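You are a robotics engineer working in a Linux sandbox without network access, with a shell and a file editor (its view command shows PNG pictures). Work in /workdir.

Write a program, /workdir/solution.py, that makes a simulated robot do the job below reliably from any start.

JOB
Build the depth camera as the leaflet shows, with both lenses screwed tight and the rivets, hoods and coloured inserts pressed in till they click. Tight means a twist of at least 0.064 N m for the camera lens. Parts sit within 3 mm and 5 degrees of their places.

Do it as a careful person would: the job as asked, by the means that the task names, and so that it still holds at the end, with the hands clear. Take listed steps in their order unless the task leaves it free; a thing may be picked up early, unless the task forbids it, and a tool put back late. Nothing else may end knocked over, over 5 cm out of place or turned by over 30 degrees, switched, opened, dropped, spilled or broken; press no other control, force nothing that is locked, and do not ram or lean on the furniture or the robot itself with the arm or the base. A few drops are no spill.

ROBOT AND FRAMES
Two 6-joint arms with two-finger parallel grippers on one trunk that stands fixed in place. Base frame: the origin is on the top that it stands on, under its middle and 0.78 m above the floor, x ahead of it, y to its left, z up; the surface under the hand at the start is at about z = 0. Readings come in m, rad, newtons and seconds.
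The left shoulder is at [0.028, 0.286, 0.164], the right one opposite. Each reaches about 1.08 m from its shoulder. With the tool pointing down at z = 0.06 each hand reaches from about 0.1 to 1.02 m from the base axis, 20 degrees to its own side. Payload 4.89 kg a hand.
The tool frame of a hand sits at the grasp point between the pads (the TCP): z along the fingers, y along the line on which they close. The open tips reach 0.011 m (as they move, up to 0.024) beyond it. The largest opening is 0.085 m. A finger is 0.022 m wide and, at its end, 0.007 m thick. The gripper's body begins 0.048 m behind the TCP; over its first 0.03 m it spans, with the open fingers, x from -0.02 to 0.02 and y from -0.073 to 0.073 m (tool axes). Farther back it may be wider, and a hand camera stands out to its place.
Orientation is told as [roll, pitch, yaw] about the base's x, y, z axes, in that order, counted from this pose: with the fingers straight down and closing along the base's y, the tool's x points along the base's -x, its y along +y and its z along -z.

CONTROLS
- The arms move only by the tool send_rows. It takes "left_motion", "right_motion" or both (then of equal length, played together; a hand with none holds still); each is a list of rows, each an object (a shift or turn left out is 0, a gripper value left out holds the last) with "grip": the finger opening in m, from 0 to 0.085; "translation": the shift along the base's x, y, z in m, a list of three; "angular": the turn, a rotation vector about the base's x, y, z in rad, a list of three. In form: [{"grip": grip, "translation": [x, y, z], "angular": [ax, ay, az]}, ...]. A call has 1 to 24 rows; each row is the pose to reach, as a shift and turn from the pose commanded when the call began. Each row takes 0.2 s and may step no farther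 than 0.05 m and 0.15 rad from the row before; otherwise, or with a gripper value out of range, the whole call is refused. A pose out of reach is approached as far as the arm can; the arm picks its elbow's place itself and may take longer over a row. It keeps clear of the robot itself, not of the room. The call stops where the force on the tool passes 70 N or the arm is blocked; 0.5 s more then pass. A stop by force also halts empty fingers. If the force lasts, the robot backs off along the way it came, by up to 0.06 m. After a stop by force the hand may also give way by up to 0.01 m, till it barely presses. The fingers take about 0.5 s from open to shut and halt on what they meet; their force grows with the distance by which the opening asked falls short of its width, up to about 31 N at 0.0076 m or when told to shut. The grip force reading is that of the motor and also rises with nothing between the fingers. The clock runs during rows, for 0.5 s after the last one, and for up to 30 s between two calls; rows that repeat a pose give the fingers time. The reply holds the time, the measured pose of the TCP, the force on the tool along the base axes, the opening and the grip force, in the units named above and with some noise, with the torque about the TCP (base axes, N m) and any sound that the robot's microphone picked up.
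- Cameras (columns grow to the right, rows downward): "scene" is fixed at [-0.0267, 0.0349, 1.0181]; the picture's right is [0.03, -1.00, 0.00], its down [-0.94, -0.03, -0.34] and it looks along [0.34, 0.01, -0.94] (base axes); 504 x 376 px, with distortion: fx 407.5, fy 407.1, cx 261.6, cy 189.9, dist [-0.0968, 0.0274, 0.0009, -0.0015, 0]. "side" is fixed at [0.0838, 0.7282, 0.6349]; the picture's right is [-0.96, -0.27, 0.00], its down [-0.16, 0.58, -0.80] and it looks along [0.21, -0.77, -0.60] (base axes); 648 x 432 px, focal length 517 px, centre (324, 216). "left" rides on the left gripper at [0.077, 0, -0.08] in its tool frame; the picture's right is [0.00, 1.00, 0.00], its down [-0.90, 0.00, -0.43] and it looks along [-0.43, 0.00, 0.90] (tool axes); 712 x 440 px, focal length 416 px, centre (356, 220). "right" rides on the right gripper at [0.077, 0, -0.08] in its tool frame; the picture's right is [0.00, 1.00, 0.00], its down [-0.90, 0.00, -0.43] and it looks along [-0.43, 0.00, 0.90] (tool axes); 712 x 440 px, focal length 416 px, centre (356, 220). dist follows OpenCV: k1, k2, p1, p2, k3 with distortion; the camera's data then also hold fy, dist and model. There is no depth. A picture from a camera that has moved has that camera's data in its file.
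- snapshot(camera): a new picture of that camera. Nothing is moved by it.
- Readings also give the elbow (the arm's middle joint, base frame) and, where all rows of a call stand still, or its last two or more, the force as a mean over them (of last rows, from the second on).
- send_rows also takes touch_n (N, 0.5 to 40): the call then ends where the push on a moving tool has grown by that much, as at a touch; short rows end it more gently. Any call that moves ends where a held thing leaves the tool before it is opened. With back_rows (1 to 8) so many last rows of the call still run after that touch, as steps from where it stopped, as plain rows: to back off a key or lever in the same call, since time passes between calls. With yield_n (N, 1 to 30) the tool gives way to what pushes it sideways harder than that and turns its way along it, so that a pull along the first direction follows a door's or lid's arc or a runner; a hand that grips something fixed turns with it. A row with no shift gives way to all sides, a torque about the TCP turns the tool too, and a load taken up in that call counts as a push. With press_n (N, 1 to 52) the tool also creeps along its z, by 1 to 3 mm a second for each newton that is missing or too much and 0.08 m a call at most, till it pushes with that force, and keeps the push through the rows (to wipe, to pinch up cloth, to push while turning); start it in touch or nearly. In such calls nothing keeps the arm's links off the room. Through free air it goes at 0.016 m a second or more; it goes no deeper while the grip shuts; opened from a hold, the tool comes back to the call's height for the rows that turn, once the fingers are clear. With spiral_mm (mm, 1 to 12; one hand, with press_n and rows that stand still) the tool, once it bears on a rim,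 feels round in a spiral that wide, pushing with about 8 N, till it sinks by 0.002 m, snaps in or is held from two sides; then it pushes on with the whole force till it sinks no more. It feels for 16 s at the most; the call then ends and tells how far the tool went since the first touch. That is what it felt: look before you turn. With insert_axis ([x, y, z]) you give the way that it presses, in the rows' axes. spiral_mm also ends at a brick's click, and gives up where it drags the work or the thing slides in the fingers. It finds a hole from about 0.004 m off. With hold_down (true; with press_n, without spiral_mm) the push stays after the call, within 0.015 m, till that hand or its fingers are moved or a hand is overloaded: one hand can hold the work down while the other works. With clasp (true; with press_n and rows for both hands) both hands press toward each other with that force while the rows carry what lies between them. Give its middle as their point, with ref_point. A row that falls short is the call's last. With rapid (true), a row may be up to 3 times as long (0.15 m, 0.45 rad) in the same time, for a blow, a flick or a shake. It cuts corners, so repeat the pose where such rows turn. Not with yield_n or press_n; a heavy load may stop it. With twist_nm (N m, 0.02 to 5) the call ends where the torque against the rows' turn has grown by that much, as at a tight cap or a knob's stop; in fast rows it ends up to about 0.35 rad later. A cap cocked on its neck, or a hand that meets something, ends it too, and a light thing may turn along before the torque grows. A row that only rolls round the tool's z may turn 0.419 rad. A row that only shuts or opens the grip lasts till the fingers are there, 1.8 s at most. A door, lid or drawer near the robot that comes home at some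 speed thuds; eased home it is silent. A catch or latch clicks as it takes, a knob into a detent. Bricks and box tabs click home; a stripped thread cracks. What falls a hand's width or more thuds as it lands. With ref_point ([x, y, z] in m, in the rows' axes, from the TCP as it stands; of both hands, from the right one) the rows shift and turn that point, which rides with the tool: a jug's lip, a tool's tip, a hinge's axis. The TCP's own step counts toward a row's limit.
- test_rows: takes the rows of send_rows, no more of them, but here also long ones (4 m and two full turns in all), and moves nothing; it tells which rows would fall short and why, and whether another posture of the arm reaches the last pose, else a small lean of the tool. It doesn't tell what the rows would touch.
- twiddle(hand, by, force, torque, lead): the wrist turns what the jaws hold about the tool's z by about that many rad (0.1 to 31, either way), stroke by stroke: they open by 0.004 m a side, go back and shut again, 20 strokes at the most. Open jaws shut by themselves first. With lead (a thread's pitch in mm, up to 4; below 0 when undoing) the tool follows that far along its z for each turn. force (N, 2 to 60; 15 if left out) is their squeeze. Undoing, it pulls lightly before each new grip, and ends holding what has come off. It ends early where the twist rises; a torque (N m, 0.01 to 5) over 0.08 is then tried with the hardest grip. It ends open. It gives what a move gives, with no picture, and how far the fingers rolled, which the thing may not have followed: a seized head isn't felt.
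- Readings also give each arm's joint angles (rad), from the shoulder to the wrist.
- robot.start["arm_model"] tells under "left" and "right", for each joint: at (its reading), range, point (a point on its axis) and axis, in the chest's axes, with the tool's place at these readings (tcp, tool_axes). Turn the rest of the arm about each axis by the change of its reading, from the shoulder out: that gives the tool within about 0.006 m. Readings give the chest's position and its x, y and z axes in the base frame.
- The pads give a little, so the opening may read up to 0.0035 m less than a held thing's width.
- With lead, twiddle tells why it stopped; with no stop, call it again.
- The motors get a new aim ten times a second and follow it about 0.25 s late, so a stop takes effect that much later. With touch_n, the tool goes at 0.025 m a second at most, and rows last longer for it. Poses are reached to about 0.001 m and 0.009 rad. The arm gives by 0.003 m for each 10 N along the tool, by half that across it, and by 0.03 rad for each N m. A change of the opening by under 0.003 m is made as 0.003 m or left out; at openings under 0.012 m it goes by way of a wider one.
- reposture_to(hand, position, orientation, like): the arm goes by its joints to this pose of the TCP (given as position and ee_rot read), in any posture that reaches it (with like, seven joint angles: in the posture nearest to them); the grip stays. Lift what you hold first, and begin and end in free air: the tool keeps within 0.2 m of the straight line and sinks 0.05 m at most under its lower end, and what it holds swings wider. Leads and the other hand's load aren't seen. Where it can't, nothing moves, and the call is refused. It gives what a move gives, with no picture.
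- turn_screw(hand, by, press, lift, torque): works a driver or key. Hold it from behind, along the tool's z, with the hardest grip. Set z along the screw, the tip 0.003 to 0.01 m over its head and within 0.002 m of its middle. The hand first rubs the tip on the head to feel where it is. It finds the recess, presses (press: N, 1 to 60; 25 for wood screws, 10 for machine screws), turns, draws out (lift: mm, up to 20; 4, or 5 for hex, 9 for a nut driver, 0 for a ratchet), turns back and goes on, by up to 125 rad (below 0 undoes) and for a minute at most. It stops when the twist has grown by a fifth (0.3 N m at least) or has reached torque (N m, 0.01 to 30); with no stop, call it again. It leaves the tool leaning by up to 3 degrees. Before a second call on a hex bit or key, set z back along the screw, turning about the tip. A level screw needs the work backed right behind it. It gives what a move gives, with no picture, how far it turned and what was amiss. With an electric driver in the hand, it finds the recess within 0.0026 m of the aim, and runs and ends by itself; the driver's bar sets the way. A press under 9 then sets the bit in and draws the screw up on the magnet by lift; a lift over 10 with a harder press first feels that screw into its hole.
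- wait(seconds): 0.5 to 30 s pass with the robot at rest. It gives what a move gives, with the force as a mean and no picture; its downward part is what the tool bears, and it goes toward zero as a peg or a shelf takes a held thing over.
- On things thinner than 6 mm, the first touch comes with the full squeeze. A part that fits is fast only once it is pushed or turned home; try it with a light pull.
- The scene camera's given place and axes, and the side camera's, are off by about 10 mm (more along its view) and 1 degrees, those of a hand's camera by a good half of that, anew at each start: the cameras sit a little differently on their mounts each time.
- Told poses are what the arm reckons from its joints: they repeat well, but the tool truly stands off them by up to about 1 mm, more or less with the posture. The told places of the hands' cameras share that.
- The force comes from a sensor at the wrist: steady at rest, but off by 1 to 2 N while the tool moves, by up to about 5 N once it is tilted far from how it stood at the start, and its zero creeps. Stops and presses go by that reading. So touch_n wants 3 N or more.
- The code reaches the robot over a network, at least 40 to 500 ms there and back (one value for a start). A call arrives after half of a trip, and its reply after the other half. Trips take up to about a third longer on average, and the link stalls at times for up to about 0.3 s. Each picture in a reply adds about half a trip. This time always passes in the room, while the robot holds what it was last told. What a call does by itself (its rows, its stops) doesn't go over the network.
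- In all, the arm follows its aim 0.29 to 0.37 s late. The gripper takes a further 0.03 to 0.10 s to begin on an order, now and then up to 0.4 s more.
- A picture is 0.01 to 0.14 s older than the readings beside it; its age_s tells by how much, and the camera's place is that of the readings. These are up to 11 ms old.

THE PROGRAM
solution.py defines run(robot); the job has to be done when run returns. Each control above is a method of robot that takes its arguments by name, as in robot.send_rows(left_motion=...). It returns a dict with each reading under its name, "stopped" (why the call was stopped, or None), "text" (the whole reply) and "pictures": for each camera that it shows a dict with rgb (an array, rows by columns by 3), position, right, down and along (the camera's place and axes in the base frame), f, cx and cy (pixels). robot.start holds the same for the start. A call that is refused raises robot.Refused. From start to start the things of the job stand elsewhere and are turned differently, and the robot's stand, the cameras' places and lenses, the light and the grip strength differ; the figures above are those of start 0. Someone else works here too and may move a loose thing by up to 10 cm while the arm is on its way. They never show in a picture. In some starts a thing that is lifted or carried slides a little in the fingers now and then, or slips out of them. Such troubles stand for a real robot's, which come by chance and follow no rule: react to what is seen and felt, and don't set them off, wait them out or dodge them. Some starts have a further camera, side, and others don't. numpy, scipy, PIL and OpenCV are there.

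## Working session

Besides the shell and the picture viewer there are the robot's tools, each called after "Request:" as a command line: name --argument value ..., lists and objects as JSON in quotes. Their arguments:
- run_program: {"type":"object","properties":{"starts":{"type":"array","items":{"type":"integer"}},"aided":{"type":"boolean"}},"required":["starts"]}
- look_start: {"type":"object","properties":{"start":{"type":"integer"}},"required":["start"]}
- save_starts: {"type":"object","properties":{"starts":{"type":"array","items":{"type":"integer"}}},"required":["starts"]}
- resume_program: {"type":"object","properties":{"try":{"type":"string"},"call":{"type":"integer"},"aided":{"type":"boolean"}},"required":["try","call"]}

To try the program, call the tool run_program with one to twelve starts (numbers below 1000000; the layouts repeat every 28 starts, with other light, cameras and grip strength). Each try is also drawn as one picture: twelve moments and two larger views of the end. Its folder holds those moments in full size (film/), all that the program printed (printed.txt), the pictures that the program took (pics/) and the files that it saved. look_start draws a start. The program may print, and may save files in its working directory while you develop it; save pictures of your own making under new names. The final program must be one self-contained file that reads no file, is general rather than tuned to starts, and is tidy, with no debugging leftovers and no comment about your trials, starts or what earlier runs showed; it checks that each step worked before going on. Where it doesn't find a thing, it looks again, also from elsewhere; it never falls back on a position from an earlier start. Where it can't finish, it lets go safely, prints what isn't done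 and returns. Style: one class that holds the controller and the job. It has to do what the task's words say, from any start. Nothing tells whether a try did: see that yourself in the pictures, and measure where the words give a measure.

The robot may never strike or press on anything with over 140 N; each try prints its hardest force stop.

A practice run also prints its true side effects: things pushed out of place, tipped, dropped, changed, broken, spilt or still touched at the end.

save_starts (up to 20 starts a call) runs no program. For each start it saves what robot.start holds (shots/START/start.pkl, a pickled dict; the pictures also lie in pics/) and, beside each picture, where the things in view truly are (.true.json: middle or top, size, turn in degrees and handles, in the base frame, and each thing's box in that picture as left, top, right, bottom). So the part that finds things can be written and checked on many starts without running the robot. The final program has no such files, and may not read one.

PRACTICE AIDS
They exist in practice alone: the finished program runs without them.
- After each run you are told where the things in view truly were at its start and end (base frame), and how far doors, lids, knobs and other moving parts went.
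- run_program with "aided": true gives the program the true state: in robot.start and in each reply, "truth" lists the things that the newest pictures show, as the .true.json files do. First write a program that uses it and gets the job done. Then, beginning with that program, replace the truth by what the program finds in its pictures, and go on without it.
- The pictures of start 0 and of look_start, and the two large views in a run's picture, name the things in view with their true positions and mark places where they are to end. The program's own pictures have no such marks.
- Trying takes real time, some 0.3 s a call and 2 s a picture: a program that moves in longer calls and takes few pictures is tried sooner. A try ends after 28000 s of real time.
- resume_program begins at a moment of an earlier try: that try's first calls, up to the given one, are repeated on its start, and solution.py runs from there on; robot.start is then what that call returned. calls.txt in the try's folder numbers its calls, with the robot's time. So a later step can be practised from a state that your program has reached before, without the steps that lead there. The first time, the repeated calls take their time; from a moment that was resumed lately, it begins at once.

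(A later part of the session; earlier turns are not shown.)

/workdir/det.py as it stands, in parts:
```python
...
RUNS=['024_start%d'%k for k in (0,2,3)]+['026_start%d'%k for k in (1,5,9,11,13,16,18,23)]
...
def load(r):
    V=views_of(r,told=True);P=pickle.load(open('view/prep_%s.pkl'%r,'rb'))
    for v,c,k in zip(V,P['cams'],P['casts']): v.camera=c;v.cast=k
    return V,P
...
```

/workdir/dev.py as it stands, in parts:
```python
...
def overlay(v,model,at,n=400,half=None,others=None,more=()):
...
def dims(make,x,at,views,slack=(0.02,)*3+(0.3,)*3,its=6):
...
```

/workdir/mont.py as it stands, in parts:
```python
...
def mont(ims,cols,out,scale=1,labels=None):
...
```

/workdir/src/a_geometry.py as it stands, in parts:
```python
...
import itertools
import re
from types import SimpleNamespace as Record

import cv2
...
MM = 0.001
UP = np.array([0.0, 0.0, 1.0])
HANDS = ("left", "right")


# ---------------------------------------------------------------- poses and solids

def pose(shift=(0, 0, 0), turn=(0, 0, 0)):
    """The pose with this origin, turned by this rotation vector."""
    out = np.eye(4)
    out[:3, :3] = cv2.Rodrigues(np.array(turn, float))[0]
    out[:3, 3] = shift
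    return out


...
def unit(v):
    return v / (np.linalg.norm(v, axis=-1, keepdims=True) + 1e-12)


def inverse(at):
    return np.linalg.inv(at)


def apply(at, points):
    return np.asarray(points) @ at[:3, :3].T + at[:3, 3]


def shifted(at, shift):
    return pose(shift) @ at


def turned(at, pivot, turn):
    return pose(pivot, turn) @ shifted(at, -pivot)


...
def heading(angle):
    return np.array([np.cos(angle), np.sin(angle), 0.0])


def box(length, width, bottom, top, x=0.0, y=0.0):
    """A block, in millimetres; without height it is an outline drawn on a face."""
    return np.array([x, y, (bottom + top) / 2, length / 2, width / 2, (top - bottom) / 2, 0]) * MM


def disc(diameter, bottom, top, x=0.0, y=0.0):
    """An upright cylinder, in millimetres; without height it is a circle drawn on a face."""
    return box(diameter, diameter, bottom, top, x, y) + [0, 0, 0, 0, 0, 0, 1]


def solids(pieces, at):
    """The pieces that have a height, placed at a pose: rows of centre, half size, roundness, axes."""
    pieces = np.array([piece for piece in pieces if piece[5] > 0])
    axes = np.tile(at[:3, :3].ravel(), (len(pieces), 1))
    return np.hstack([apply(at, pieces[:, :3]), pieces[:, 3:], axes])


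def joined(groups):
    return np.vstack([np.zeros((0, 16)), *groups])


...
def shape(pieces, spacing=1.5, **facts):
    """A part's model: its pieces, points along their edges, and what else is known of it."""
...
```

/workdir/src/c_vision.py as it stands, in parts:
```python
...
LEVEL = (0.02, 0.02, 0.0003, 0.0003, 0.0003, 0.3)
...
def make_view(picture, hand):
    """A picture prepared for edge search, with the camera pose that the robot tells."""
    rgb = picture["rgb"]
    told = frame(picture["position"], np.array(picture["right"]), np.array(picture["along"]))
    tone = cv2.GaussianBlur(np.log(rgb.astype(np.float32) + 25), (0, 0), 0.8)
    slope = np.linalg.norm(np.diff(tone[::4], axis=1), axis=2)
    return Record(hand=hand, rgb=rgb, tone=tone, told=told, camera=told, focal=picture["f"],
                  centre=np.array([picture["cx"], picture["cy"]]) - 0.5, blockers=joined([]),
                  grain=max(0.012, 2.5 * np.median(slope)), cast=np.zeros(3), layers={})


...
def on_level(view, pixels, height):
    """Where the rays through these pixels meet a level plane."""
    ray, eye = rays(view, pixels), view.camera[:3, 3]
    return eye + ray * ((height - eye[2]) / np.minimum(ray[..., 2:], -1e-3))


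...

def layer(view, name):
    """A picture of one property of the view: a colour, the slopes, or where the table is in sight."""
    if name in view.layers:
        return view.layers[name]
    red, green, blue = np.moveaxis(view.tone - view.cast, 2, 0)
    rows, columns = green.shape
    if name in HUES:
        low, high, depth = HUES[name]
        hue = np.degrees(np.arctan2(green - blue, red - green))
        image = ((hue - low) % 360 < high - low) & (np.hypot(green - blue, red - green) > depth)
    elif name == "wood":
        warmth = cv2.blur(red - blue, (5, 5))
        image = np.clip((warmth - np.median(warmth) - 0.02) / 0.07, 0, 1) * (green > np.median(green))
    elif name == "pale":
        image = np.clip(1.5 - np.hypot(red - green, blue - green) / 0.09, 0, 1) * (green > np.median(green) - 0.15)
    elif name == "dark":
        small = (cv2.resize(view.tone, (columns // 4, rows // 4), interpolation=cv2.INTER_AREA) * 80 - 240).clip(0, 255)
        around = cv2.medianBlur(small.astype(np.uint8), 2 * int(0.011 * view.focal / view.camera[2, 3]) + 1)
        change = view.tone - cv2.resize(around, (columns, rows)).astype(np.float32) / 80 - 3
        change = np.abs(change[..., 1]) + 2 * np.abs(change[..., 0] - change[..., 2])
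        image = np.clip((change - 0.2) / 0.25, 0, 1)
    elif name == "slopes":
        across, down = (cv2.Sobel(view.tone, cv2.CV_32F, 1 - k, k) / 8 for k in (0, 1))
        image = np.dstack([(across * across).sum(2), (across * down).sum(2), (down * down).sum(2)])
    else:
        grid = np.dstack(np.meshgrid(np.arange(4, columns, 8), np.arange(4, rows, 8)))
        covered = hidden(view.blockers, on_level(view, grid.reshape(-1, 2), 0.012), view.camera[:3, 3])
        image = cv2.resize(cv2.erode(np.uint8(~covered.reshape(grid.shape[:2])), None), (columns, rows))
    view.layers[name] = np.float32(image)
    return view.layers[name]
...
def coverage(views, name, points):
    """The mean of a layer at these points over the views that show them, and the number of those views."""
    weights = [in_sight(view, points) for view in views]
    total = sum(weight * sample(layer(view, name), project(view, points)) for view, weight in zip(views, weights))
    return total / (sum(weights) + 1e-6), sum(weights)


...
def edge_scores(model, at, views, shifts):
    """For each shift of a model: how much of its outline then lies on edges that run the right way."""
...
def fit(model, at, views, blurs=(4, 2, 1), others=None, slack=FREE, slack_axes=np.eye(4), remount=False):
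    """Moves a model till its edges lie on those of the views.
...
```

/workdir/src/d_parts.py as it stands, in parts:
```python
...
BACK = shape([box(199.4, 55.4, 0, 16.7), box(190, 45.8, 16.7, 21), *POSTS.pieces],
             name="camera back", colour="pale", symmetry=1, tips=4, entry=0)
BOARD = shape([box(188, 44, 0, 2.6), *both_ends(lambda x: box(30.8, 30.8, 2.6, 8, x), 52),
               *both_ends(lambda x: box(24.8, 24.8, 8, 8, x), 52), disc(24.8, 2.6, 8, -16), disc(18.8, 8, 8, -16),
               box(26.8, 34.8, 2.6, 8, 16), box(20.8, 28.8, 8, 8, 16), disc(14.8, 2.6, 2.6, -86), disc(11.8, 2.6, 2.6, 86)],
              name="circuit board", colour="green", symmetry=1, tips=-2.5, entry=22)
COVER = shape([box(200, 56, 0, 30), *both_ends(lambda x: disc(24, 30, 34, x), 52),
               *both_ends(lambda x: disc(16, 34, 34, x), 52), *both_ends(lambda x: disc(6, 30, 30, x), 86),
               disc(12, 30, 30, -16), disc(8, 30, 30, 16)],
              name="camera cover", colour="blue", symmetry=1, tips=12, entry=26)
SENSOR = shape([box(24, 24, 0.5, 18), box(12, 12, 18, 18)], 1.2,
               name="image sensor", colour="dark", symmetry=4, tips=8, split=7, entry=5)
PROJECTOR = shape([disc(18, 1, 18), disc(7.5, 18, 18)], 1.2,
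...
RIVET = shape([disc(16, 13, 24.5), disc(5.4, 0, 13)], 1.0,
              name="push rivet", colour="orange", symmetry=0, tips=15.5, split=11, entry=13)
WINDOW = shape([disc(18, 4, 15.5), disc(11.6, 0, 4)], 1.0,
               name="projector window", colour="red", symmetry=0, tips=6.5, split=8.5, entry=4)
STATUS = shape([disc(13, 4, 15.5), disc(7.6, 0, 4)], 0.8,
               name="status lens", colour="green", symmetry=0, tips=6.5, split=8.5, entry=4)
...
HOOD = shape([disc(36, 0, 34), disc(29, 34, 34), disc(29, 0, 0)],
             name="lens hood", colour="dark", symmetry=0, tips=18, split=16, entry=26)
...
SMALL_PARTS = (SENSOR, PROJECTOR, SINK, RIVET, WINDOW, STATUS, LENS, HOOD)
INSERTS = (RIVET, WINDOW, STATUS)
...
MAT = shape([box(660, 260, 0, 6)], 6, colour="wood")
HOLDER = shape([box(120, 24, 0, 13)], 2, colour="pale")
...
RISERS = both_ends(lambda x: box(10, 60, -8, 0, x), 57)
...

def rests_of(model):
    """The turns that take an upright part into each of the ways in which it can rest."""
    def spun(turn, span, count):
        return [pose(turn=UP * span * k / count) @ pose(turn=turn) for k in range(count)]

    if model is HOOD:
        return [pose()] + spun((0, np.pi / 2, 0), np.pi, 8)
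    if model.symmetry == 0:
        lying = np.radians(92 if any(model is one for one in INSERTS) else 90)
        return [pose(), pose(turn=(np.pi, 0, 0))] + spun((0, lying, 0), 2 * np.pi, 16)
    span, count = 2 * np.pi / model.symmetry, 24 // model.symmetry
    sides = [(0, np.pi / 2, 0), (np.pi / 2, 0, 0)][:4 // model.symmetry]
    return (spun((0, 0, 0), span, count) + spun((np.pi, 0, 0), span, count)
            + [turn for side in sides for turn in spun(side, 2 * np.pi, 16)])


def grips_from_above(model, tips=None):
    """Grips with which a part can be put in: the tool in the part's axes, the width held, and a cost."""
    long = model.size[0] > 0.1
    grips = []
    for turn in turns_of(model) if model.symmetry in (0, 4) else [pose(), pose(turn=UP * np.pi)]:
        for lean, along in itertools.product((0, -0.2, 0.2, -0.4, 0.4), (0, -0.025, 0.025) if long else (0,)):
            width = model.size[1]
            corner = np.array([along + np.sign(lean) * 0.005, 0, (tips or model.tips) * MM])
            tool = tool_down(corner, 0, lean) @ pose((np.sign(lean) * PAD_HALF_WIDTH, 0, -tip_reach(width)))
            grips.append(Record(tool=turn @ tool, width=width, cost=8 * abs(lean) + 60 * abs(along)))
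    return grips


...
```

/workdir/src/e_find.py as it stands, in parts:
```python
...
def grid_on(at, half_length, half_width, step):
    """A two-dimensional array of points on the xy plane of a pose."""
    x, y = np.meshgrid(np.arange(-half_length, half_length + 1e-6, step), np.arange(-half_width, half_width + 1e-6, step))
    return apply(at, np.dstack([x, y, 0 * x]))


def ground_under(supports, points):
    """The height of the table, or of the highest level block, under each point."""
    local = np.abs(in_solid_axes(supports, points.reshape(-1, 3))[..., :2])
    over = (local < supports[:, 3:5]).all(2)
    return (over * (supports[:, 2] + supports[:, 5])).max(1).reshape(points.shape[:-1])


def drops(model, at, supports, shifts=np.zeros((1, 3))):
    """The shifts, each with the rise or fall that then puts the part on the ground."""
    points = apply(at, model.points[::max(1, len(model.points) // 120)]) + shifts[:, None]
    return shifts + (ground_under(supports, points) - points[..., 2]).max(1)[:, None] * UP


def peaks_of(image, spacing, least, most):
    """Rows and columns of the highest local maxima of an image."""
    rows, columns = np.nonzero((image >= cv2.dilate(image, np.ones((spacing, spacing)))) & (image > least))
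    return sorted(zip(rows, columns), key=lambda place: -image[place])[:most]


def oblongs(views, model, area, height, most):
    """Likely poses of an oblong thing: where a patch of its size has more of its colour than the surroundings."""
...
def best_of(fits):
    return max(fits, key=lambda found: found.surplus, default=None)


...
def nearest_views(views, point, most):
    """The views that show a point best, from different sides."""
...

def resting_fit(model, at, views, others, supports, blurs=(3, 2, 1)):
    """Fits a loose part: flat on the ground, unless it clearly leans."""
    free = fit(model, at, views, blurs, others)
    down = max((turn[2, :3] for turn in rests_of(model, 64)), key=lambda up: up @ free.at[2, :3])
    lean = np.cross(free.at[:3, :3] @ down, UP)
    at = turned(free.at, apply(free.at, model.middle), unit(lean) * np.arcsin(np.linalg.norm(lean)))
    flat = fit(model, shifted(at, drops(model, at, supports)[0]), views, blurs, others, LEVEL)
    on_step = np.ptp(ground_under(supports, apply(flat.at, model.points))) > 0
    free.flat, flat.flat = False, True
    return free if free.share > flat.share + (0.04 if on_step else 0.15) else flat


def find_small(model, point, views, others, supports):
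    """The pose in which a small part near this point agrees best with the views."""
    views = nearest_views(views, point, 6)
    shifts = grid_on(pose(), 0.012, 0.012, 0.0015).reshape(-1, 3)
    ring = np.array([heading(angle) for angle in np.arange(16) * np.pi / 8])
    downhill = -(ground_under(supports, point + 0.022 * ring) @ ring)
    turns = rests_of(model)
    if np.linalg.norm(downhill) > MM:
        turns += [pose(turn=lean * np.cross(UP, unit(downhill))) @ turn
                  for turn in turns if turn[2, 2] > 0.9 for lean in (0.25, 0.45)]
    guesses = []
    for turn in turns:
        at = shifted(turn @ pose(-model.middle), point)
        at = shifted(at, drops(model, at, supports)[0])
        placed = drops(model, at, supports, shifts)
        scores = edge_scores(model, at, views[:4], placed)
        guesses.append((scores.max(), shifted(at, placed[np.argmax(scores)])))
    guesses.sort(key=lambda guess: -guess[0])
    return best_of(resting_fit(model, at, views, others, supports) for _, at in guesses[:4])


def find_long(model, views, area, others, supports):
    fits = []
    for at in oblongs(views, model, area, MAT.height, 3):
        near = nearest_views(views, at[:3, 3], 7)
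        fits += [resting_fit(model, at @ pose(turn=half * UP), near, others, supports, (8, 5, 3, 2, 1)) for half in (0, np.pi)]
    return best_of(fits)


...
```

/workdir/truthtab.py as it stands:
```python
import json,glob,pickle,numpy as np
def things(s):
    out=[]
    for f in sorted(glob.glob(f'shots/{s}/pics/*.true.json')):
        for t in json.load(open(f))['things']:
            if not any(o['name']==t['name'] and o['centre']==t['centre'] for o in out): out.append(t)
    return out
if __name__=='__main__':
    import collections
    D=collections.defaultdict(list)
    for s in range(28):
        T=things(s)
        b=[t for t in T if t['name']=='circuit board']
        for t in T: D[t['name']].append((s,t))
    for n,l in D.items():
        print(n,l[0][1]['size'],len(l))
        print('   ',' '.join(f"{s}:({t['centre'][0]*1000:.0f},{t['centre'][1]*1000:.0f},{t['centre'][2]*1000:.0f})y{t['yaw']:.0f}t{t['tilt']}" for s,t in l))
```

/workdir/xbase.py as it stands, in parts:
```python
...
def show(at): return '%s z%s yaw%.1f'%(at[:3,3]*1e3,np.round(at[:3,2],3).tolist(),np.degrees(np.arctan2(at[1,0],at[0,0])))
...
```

```bash
cd /workdir && python - <<'E'
p='src/c_vision.py';s=open(p).read()
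a=s.index('    elif name == "dark":');b=s.index('    elif name == "slopes"')
s=s[:a]+'''    elif name == "grey":
        image = unlike_ground(view)
'''+s[b:]
s=s.replace('''def layer(view, name):''','''def behind(view, bodies):
    """The same view, knowing that these solids hide what lies behind them."""
    kept = {name: image for name, image in view.layers.items() if name not in ("open", "grey")}
    return Record(**{**vars(view), "blockers": joined([view.blockers, bodies]), "layers": kept})


def unlike_ground(view):
    """How much each pixel differs from the bare mat or table around it."""
    rows, columns = view.tone.shape[:2]
    pixels = np.dstack(np.meshgrid(np.arange(columns), np.arange(rows)))
    beyond = (np.abs(apply(inverse(view.mat), on_level(view, pixels, MAT.height))[..., :2]) - MAT.size[:2] / 2).max(2)
    tone = np.dstack([view.tone[..., 1], 2 * (view.tone[..., 0] - view.tone[..., 2])])
    change = np.zeros((rows, columns))
    for region, own in ((beyond < -0.002, beyond < 0), (beyond > 0.006, beyond >= 0)):
        weight = bare = np.float32(region * layer(view, "open"))[::8, ::8]
        for _ in range(4):
            sums = cv2.GaussianBlur(np.dstack([tone[::8, ::8] * weight[..., None], weight]), (0, 0), 5)
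            ground = sums[..., :2] / (sums[..., 2:] + 1e-9)
            weight = bare / (1 + (np.abs(tone[::8, ::8] - ground).sum(2) / 0.15) ** 4)
        change += own * np.abs(tone - cv2.resize(ground, (columns, rows))).sum(2)
    return np.clip((change - 0.2) / 0.25, 0, 1)


def layer(view, name):''')
s=s.replace("cast=np.zeros(3), layers={})","cast=np.zeros(3), mat=None, layers={})")
open(p,'w').write(s)
p='src/d_parts.py';s=open(p).read()
s=s.replace('colour="dark"','colour="grey"')
a=s.index('def rests_of');b=s.index('def grips_from_above')
s=s[:a]+'''def rests_of(model):
    """The ways in which a part can rest, upright first: each as a list of turns from the upright pose."""
    def spun(turn, span, count):
        return [pose(turn=UP * span * k / count) @ pose(turn=turn) for k in range(count)]

    if model.symmetry == 0:
        lying = spun((0, np.radians(92 if model in INSERTS else 90), 0), 2 * np.pi, 16)
        return [[pose()], lying[:8]] if model is HOOD else [[pose()], lying[:8], lying[8:], [pose(turn=(np.pi, 0, 0))]]
    span, count = 2 * np.pi / model.symmetry, 24 // model.symmetry
    sides = [spun(side, 2 * np.pi, 16) for side in [(0, np.pi / 2, 0), (np.pi / 2, 0, 0)][:4 // model.symmetry]]
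    return [spun((0, 0, 0), span, count), *sides, spun((np.pi, 0, 0), span, count)]


def levelled(model, at):
    """The nearest pose in which a part rests on level ground."""
    up = at[2, :3]
    ups = [turns[0][2, :3] for turns in rests_of(model)]
    if model.symmetry == 0:
        ups = [-UP] + [np.array([*unit(up[:2]) * np.hypot(*one[:2]), one[2]]) for one in ups]
    else:
        ups = [*np.eye(3), *-np.eye(3)]
    lean = np.cross(at[:3, :3] @ max(ups, key=lambda one: one @ up), UP)
    return turned(at, apply(at, model.middle), unit(lean) * np.arcsin(np.linalg.norm(lean)))


'''+s[b:]
open(p,'w').write(s)

p='src/a_geometry.py';s=open(p).read()
s=s.replace("import re\nfrom types import SimpleNamespace as Record\n","import re\n")
s=s.replace('''

# ---------------------------------------------------------------- poses and solids
''','''

def Record(**fields):
    """A plain bundle of named values that is equal only to itself."""
    return type("Record", (), {})() if not fields else _filled(Record(), fields)


# ---------------------------------------------------------------- poses and solids
''') if False else s.replace('''HANDS = ("left", "right")
''','''HANDS = ("left", "right")


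class Record:
    """A plain bundle of named values."""

    def __init__(self, **fields):
        vars(self).update(fields)
''')
open(p,'w').write(s)

p='src/e_find.py';s=open(p).read()
a=s.index('def resting_fit');
s=s[:a]+'''def resting_fit(model, at, views, others, supports, blurs=(3, 2, 1)):
    """Fits a loose part: flat on the ground, unless it clearly leans."""
    free = fit(model, at, views, blurs, others)
    at = levelled(model, free.at)
    flat = fit(model, shifted(at, drops(model, at, supports)[0]), views, blurs, others, LEVEL)
    on_step = np.ptp(ground_under(supports, apply(flat.at, model.points))) > 0
    afloat = abs(drops(model, free.at, supports)[0, 2])
    free.flat, flat.flat = False, True
    return free if free.share > flat.share + (0.02 if on_step else 0.12) + 20 * afloat else flat


def colour_share(found, views):
    """How much of a fitted part has the right colour."""
    model = found.model
    piece = model.pieces[0]
    points = apply(found.at, piece[:3] + 0.7 * (model.points[model.owners == 0] - piece[:3]))
    share, count = coverage(views, model.colour, points[None])
    return np.average(share, weights=count + 1e-9)


def find_small(model, point, views, others, supports, rests=None):
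    """The pose in which a small part near this point agrees best with the views."""
    views = nearest_views(views, point, 6)
    shifts = grid_on(pose(), 0.012, 0.012, 0.0015).reshape(-1, 3)
    ring = np.array([heading(angle) for angle in np.arange(16) * np.pi / 8])
    downhill = -(ground_under(supports, point + 0.022 * ring) @ ring)
    rests = list(rests or rests_of(model))
    if np.linalg.norm(downhill) > MM:
        rests.insert(1, [pose(turn=lean * np.cross(UP, unit(downhill))) @ turn for turn in rests[0] for lean in (0.25, 0.45)])
    fits = []
    for turns in rests if views else ():
        guesses = []
        for turn in turns:
            at = shifted(turn @ pose(-model.middle), point)
            at = shifted(at, drops(model, at, supports)[0])
            placed = drops(model, at, supports, shifts)
            scores = edge_scores(model, at, views[:4], placed)
            guesses.append((scores.max(), shifted(at, placed[np.argmax(scores)])))
        found = resting_fit(model, max(guesses, key=lambda guess: guess[0])[1], views, others, supports)
        found.colour = colour_share(found, views)
        found.surplus = min(found.surplus, found.surplus * found.colour * (1 if model.symmetry == 0 or found.at[2, 2] > 0.8 else 0.5))
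        fits.append(found)
    return best_of(fits)


def find_long(model, views, area, others, supports):
    fits = []
    for at in oblongs(views, model, area, MAT.height, 3):
        near = nearest_views(views, at[:3, 3], 7)
        fits += [resting_fit(model, at @ pose(turn=half * UP), near, others, supports, (8, 5, 3, 2, 1)) for half in (0, np.pi)]
    return best_of(fits)


def blobs(views, colour, area):
    """Places where the views agree on a small patch of this colour."""
    grid = grid_on(shifted(area.at, 0.013 * UP), *area.half, 0.002)
    image, count = coverage(views, colour, grid)
    blur, least, most = (3.5, 0.4, 16) if colour == "grey" else (1.5, 0.25, 4)
    image = cv2.GaussianBlur(np.float32(image * np.minimum(count, 2) / 2), (0, 0), blur)
    return [grid[place] for place in peaks_of(image, 11, least, most)]
'''
open(p,'w').write(s)
p='det.py';s=open(p).read()
s=s.replace("v.camera=c;v.cast=k","v.camera=c;v.cast=k;v.mat=P['mat']")
open(p,'w').write(s)
E
cat > t.py <<'E'
__name__='x';exec(open('det.py').read())
def err(f,T):
    c=apply(f.at,f.model.middle);t=min(T,key=lambda t:np.linalg.norm(c[:2]-t['centre'][:2]))
    return t,np.linalg.norm(c-t['centre'])*1e3,np.degrees(np.arccos(np.clip(f.at[2,2],-1,1)))
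for r in RUNS[int(sys.argv[1])::2]:
    t0=time.time();V,P=load(r);T=things(int(r.split('start')[1]));mat=P['mat']
    leaf=solids([box(424,10,-5,308,0,5)],P['leaflet'])
    V=[behind(v,leaf) for v in V if v.extra['tag']!='over']
    area=Record(at=mat,half=(0.41,0.21));supports=solids(MAT.pieces,mat);known=[solids(BOARD.pieces+RISERS,P['board'])];out=[]
    h=best_of(fit(HOLDER,at,nearest_views(V,at[:3,3],6),(6,4,2,1),slack=LEVEL) for at in oblongs(V,HOLDER,area,0.006,6))
    known.append(solids(HOLDER.pieces,h.at));supports=joined([supports,known[-1]])
    for m in (COVER,BACK):
        f=find_long(m,V,area,joined(known),supports);t,e,tilt=err(f,T);known.append(solids(m.pieces,f.at))
        out.append('%s %.2f e%.1f t%.0f/%d'%(m.name[7:],f.share,e,tilt,t['tilt']))
    print(r,' | '.join(out),'%.0fs'%(time.time()-t0),end=' ');got=[]
    for cols in (('red','orange','yellow','green'),('grey',)):
      W=[behind(v,joined(known)) for v in V];out=[]
      for col in cols:
        for p in blobs(W,col,area):
            F=[find_small(m,p,V if col!='grey' else V,joined(known),supports,rests_of(m)[:1] if m.symmetry else None) for m in SMALL_PARTS if m.colour==col];f=best_of(x for x in F if x)
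            if f is None: continue
            t,e,tilt=err(f,T)
            ok=t['name']==f.model.name and e<2.5 and abs(tilt-t['tilt'])<7
            if ok and col!='grey': known.append(solids(f.model.pieces,f.at))
            if ok: got.append(id(t))
            out.append('%s %.2f/%.2f/%.0f%s'%(f.model.name.split()[-1][:4] if f.model is not STATUS else 'stat',f.share,f.colour,f.surplus,'' if ok else ' XX(%s e%.0f t%.0f/%d)'%(t['name'].split()[-1][:4],e,tilt,t['tilt'])) if f.surplus>0 or ok else '.')
      print('\n    ',', '.join(out),end='',flush=True)
    print('   %.0fs'%(time.time()-t0),'MISSED',[t['name'] for t in T if t['name'] in [m.name for m in SMALL_PARTS] and id(t) not in got])
E
export OMP_NUM_THREADS=1; (timeout 570 python t.py 0 > view/o0.txt 2>&1 & timeout 570 python t.py 1 > view/o1.txt 2>&1; wait); cat view/o0.txt view/o1.txt
```

```text
024_start0 cover 0.74 e2.2 t10/11 | back 0.66 e0.7 t0/1 8s 
     wind 0.69/0.77/131, rive 0.58/0.93/126, rive 0.62/0.87/114, rive 0.67/0.14/13 XX(wind e5 t2/0), proj 0.55/0.87/86, ., stat 0.49/0.99/40
     hood 0.74/0.99/554, ., sink 0.60/1.00/648, lens 0.60/0.99/229, lens 0.61/1.00/264, hood 0.71/0.99/486, sens 0.83/1.00/515, ., ., sens 0.69/0.88/281, ., ., ., ., ., .   55s MISSED []
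024_start3 cover 0.65 e1.0 t0/0 | back 0.64 e1.3 t0/0 10s 
     wind 0.56/0.97/121, rive 0.57/0.90/109, rive 0.62/0.94/158, proj 0.65/0.71/130, ., ., stat 0.50/0.93/49
     ., ., ., hood 0.72/1.00/444, hood 0.67/1.00/476, lens 0.61/1.00/279, lens 0.64/0.99/250, sens 0.67/1.00/308, sens 0.65/0.99/314, ., sink 0.55/0.99/461, ., ., ., ., .   56s MISSED []
026_start5 cover 0.72 e1.3 t0/0 | back 0.69 e1.0 t0/1 12s 
     wind 0.50/0.80/52, rive 0.56/1.00/117, rive 0.60/0.99/119, rive 0.55/0.10/5 XX(wind e6 t2/0), proj 0.57/0.90/118, stat 0.53/0.94/57
     hood 0.74/1.00/552, hood 0.60/1.00/353, lens 0.64/1.00/294, lens 0.65/0.99/262, sink 0.77/1.00/1156, sens 0.67/1.00/305, ., ., sens 0.66/0.94/300, ., sink 0.55/0.66/133 XX(hood e32 t51/0), ., ., ., ., .   108s MISSED []
026_start11 cover 0.83 e1.6 t0/0 | back 0.68 e0.8 t9/9 14s 
     wind 0.61/0.78/98, rive 0.64/0.97/156, rive 0.63/0.91/138, ., proj 0.74/0.82/209, ., ., ., stat 0.59/0.96/70
     hood 0.69/1.00/419, hood 0.79/0.97/534, sens 0.66/1.00/300, lens 0.64/1.00/310, lens 0.72/0.97/197, sens 0.68/1.00/339, ., ., hood 0.74/1.00/75 XX(m e67 t90/0), ., ., ., ., ., ., sink 0.61/0.77/431   99s MISSED []
026_start16 cover 0.75 e0.2 t7/7 | back 0.63 e1.0 t0/0 14s 
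     wind 0.60/0.81/90, rive 0.51/0.89/56, rive 0.55/0.70/63, rive 0.73/0.10/10 XX(wind e4 t2/0), proj 0.69/0.90/161, stat 0.48/0.91/42
     ., hood 0.65/1.00/354, sens 0.64/1.00/244, sens 0.67/1.00/301, lens 0.61/1.00/273, lens 0.67/1.00/356, sink 0.68/1.00/915, hood 0.72/0.99/523, ., ., ., ., sink 0.53/0.74/63 XX(cove e126 t43/7), ., ., .   86s MISSED []
026_start23 cover 0.64 e0.9 t0/0 | back 0.68 e0.7 t0/0 15s 
     wind 0.47/0.99/39 XX(wind e2 t0/92), rive 0.56/0.77/72, rive 0.65/0.67/81, proj 0.70/0.79/184, ., stat 0.54/0.88/73
     ., hood 0.75/1.00/498, ., ., hood 0.67/0.99/443, sens 0.60/1.00/251, sens 0.70/1.00/363, ., ., lens 0.60/0.96/220, lens 0.63/0.82/152, ., ., sink 0.49/0.85/234, sink 0.43/0.68/10 XX(hood e45 t90/0), .   89s MISSED ['projector window']
024_start2 cover 0.69 e0.7 t0/0 | back 0.67 e2.7 t0/1 10s 
     wind 0.66/0.82/134, rive 0.58/0.96/133, rive 0.60/0.74/108, rive 0.58/0.12/9 XX(wind e4 t8/0), proj 0.69/0.94/215, ., stat 0.54/1.00/81
     ., hood 0.63/0.99/388, hood 0.73/0.95/521, sens 0.69/1.00/372, lens 0.53/1.00/175, lens 0.61/1.00/253, sink 0.54/1.00/432, sens 0.70/0.94/346, ., ., ., ., ., ., ., .   55s MISSED []
026_start1 cover 0.74 e0.9 t0/0 | back 0.66 e1.2 t4/3 9s 
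     wind 0.59/0.95/109 XX(wind e3 t175/0), rive 0.62/0.93/151, rive 0.54/0.94/94, proj 0.68/0.71/150, ., ., ., stat 0.53/0.96/71 XX(lens e82 t92/0)
     hood 0.74/0.99/521, lens 0.46/1.00/56, ., lens 0.64/1.00/225, ., ., sens 0.66/1.00/313, ., hood 0.72/0.96/359, ., sens 0.73/1.00/396, sink 0.68/1.00/900, ., ., ., .   57s MISSED ['projector window']
026_start9 cover 0.66 e0.7 t0/0 | back 0.66 e1.2 t0/1 15s 
     wind 0.68/0.72/94, rive 0.67/0.59/113, rive 0.52/0.76/70, rive 0.45/0.02/0 XX(wind e4 t0/0), proj 0.75/0.78/217, ., proj 0.45/0.06/1 XX(cove e96 t90/0), ., stat 0.55/0.92/67
     ., hood 0.76/1.00/384, hood 0.74/1.00/473, lens 0.60/1.00/261, sens 0.68/1.00/343, ., sink 0.84/1.00/1398, lens 0.54/0.92/96, ., ., ., sens 0.66/0.76/195, ., ., ., sink 0.73/0.13/9 XX(cove e163 t49/0)   91s MISSED []
026_start13 cover 0.58 e0.9 t0/0 | back 0.63 e1.4 t0/0 15s 
     wind 0.66/0.73/117, rive 0.55/0.83/71, rive 0.64/0.95/121, rive 0.62/0.14/14 XX(wind e5 t2/0), proj 0.71/0.63/143, ., proj 0.46/0.05/0 XX(cove e94 t180/0), ., stat 0.58/0.99/76
     ., hood 0.84/1.00/744, hood 0.76/1.00/616, sens 0.65/1.00/290, sens 0.62/1.00/263, lens 0.58/0.99/245, ., ., lens 0.59/0.89/171, ., ., sink 0.61/0.88/370 XX(sink e3 t24/22), ., ., ., .   89s MISSED ['heat sink']
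026_start18 cover 0.76 e0.8 t0/0 | back 0.66 e0.7 t0/1 15s 
     wind 0.72/0.77/151, rive 0.66/0.96/176, rive 0.75/0.79/142, rive 0.70/0.19/19 XX(wind e5 t1/0), proj 0.75/0.82/224, ., ., ., stat 0.53/1.00/50
     hood 0.81/1.00/726, hood 0.72/1.00/535, ., sens 0.74/1.00/408, sens 0.74/1.00/426, sink 0.84/1.00/1335, ., lens 0.59/0.88/143, lens 0.58/0.86/163, ., ., ., ., ., .   91s MISSED []
```

```bash
cd /workdir && cat > t2.py <<'E'
__name__='x';exec(open('det.py').read())
ims=[]
for r in ('026_start1','026_start23'):
    V,P=load(r);T=things(int(r.split('start')[1]));mat=P['mat'];sup=solids(MAT.pieces,mat)
    t=[t for t in T if 'window' in t['name']][0];p=np.array(t['centre']);print(t['centre'],t['tilt'],t['yaw'])
    V=[v for v in V if v.extra['tag']!='over'];N=nearest_views(V,p,6)
    for turns in rests_of(WINDOW):
        f=find_small(WINDOW,p,V,None,sup,[turns]);print('  ',show(f.at),'%.2f %.0f %.2f'%(f.share,f.surplus,f.colour))
    f=find_small(WINDOW,p,V,None,sup)
    ims+=[overlay(v,WINDOW,f.at,260) for v in N]+[np.zeros((260,260,3),'u1')]*(6-len(N))
mont(ims,6,'view/a.png')
ims=[]
for r in ('026_start11','026_start23'):
    V,P=load(r);mat=P['mat'];leaf=solids([box(424,10,-5,308,0,5)],P['leaflet'])
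    V=[behind(v,joined([leaf,solids(BOARD.pieces+RISERS,P['board'])])) for v in V if v.extra['tag']!='over']
    g=grid_on(shifted(mat,0.013*UP),0.41,0.21,0.002);im,c=coverage(V,'grey',g)
    im=cv2.cvtColor((im*255).astype('u1'),cv2.COLOR_GRAY2BGR);im[c<1.5,0]=200;ims.append(cv2.resize(im,(780,400)))
a=cv2.imread('view/a.png');cv2.imwrite('view/a.png',np.vstack([a,np.hstack(ims)]))
E
python t2.py
```

```text
[0.179, 0.207, 0.014] 0 142.0
   [178.74 207.62   5.1 ] z[-0.0, -0.0, 1.0] yaw0.8 0.67 99 0.96
   [170.82 207.87  14.97] z[0.997, -0.02, 0.069] yaw-82.2 0.44 17 0.92
   [178.44 215.96  14.64] z[0.064, -0.997, -0.035] yaw92.3 0.46 24 0.92
   [178.35 207.14  24.16] z[0.05, 0.061, -0.997] yaw-0.1 0.59 109 0.95
[0.349, 0.276, 0.009] 92 3.0
   [349.13 276.6   -0.68] z[-0.0, -0.0, 1.0] yaw0.0 0.46 37 0.99
   [339.94 278.04   9.57] z[0.985, -0.168, -0.035] yaw-103.8 0.36 -32 0.98
   [357.65 277.22   9.6 ] z[-0.996, -0.082, -0.035] yaw4.7 0.42 12 0.99
   [348.87 276.91  15.95] z[0.0, -0.0, -1.0] yaw-0.1 0.40 2 0.97
```

View /workdir/view/a.png

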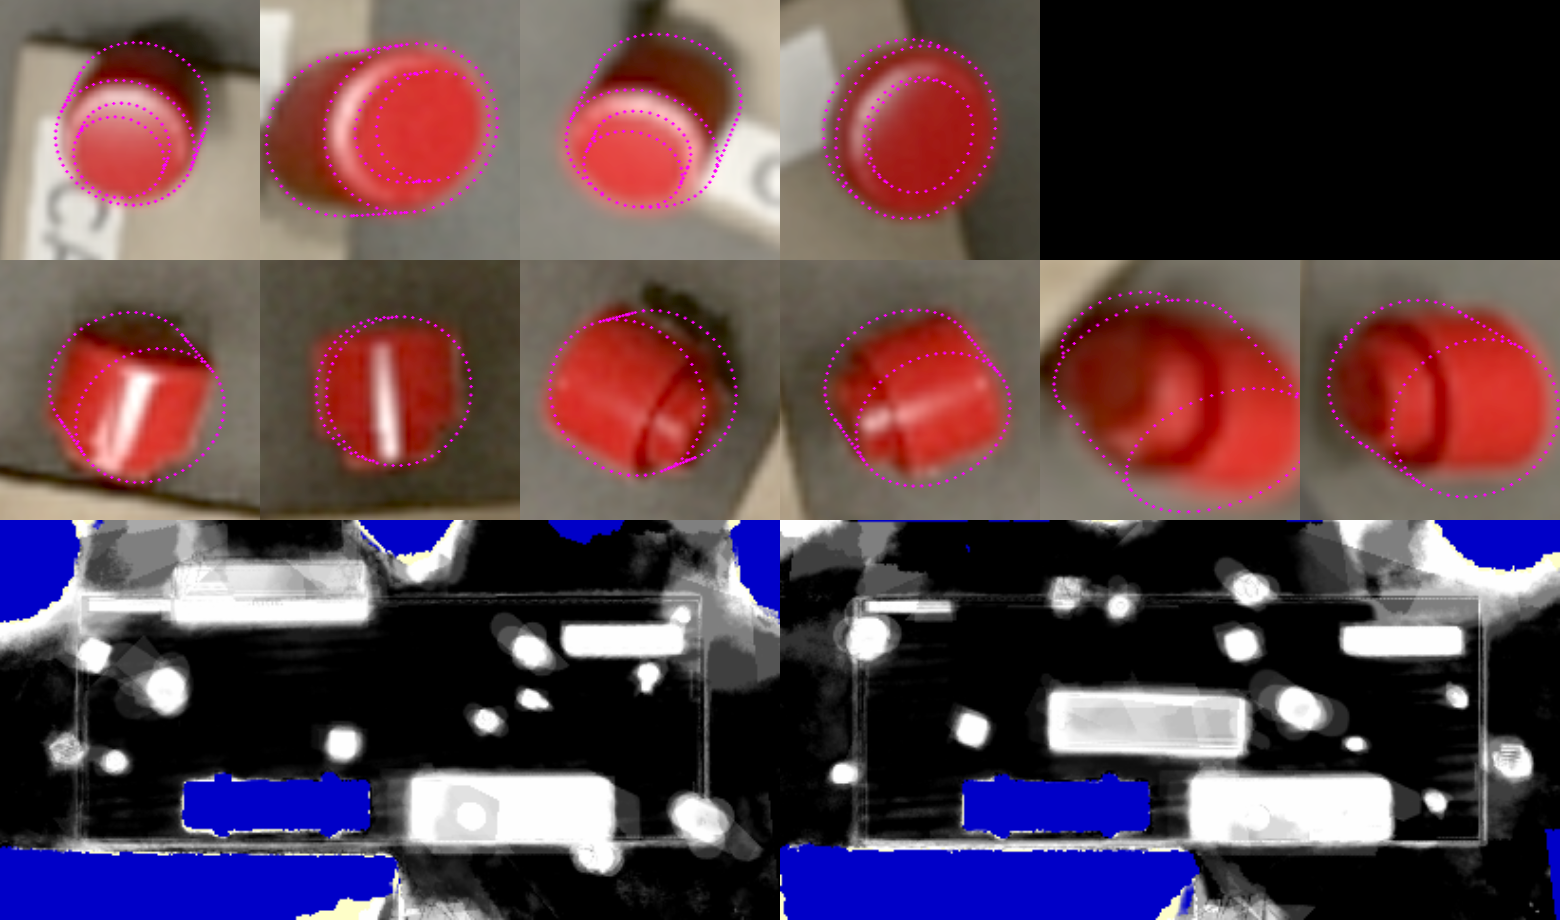

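```bash
cd /workdir && cat > t2.py <<'E'
__name__='x';exec(open('det.py').read())
import io,contextlib
mk=lambda d,zb,dt,top,ds,zs: shape([disc(d,zs,zb),disc(ds,0,zs),disc(dt,top,top)],0.9,name='x',symmetry=0)
for M,x0 in ((WINDOW,[17.6,13.5,14.5,15.5,11.6,4]),(STATUS,[12.8,13.5,10,15.5,7.6,4]),(RIVET,[15.8,22.5,13,24.5,5.4,13])):
  R=[]
  for r in RUNS:
    V,P=load(r);T=things(int(r.split('start')[1]));mat=P['mat'];sup=solids(MAT.pieces,mat)
    for t in [t for t in T if t['name']==M.name]:
        p=np.array(t['centre']);V2=[v for v in V if v.extra['tag']!='over'];N=nearest_views(V2,p,8)
        rs=[turns for turns in rests_of(M) if abs(np.degrees(np.arccos(turns[0][2,2]))-t['tilt'])<10]
        f=find_small(M,p,V2,None,sup,rs)
        with contextlib.redirect_stdout(io.StringIO()): m,at=dims(mk,x0,f.at,N,slack=(.02,.02,.0005,.003,.003,.3))
        q=np.array(m.pieces)*1e3;g=fit(m,at,N,(1.5,1),slack=LEVEL)
        R.append([t['tilt'],f.share,g.share,2*q[0,3],q[0,2]+q[0,5],2*q[2,3],q[2,2],2*q[1,3],2*q[1,5]])
  R=np.array(R);print(M.name)
  for k in sorted(set(np.round(R[:,0]/90))): S=R[np.round(R[:,0]/90)==k];print('  ',len(S),np.median(S,0),S[:,3:].std(0))
E
python t2.py
```

```text
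projector window
   9 [ 0.    0.66  0.76 16.73 14.74 16.49 14.78 12.34  2.33] [0.13 0.72 0.24 0.8  1.73 0.98]
   2 [92.    0.49  0.55 18.07 14.23 15.51 14.85 11.33  3.66] [0.43 1.12 1.78 0.64 0.29 0.99]
status lens
   9 [92.    0.54  0.59 12.26 15.19 10.53 15.53  5.84  3.72] [0.16 0.42 0.96 0.38 1.86 0.52]
   1 [180.     0.54   0.61  12.34  13.26   9.64  14.7    9.55   4.53] [0. 0. 0. 0. 0. 0.]
push rivet
   8 [92.    0.58  0.62 15.31 24.19 13.7  24.61  4.08 12.57] [0.33 0.45 1.82 0.45 0.29 0.34]
   14 [180.     0.61   0.67  15.82  22.29  13.32  24.11   4.46  12.64] [0.19 0.45 1.58 1.44 0.16 0.26]
```

```bash
cd /workdir && cat > t2.py <<'E'
__name__='x';exec(open('det.py').read())
ims=[]
for r,M in (('026_start23',WINDOW),('024_start3',WINDOW),('026_start18',STATUS),('026_start13',RIVET)):
    V,P=load(r);T=things(int(r.split('start')[1]));mat=P['mat'];sup=solids(MAT.pieces,mat)
    t=[t for t in T if M.name==t['name']][0];p=np.array(t['centre'])
    V=[v for v in V if v.extra['tag']!='over'];N=nearest_views(V,p,6)
    f=find_small(M,p,V,None,sup,rests_of(M)[1:3]);print(t['centre'],t['size'],apply(f.at,M.middle),f.share)
    ims+=[overlay(v,M,f.at,260) for v in N]+[np.zeros((260,260,3),'u1')]*(6-len(N))
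mont(ims,6,'view/a.png')
E
python t2.py
```

```text
[0.349, 0.276, 0.009] [0.018, 0.018, 0.016] [0.35 0.28 0.01] 0.418270893552956
[0.446, 0.226, 0.009] [0.018, 0.018, 0.016] [0.45 0.23 0.01] 0.5601051078270561
[0.458, -0.31, 0.012] [0.013, 0.013, 0.016] [ 0.46 -0.31  0.01] 0.5368138330579333
[0.126, -0.089, 0.008] [0.016, 0.016, 0.025] [ 0.13 -0.09  0.01] 0.5497045174018926
```

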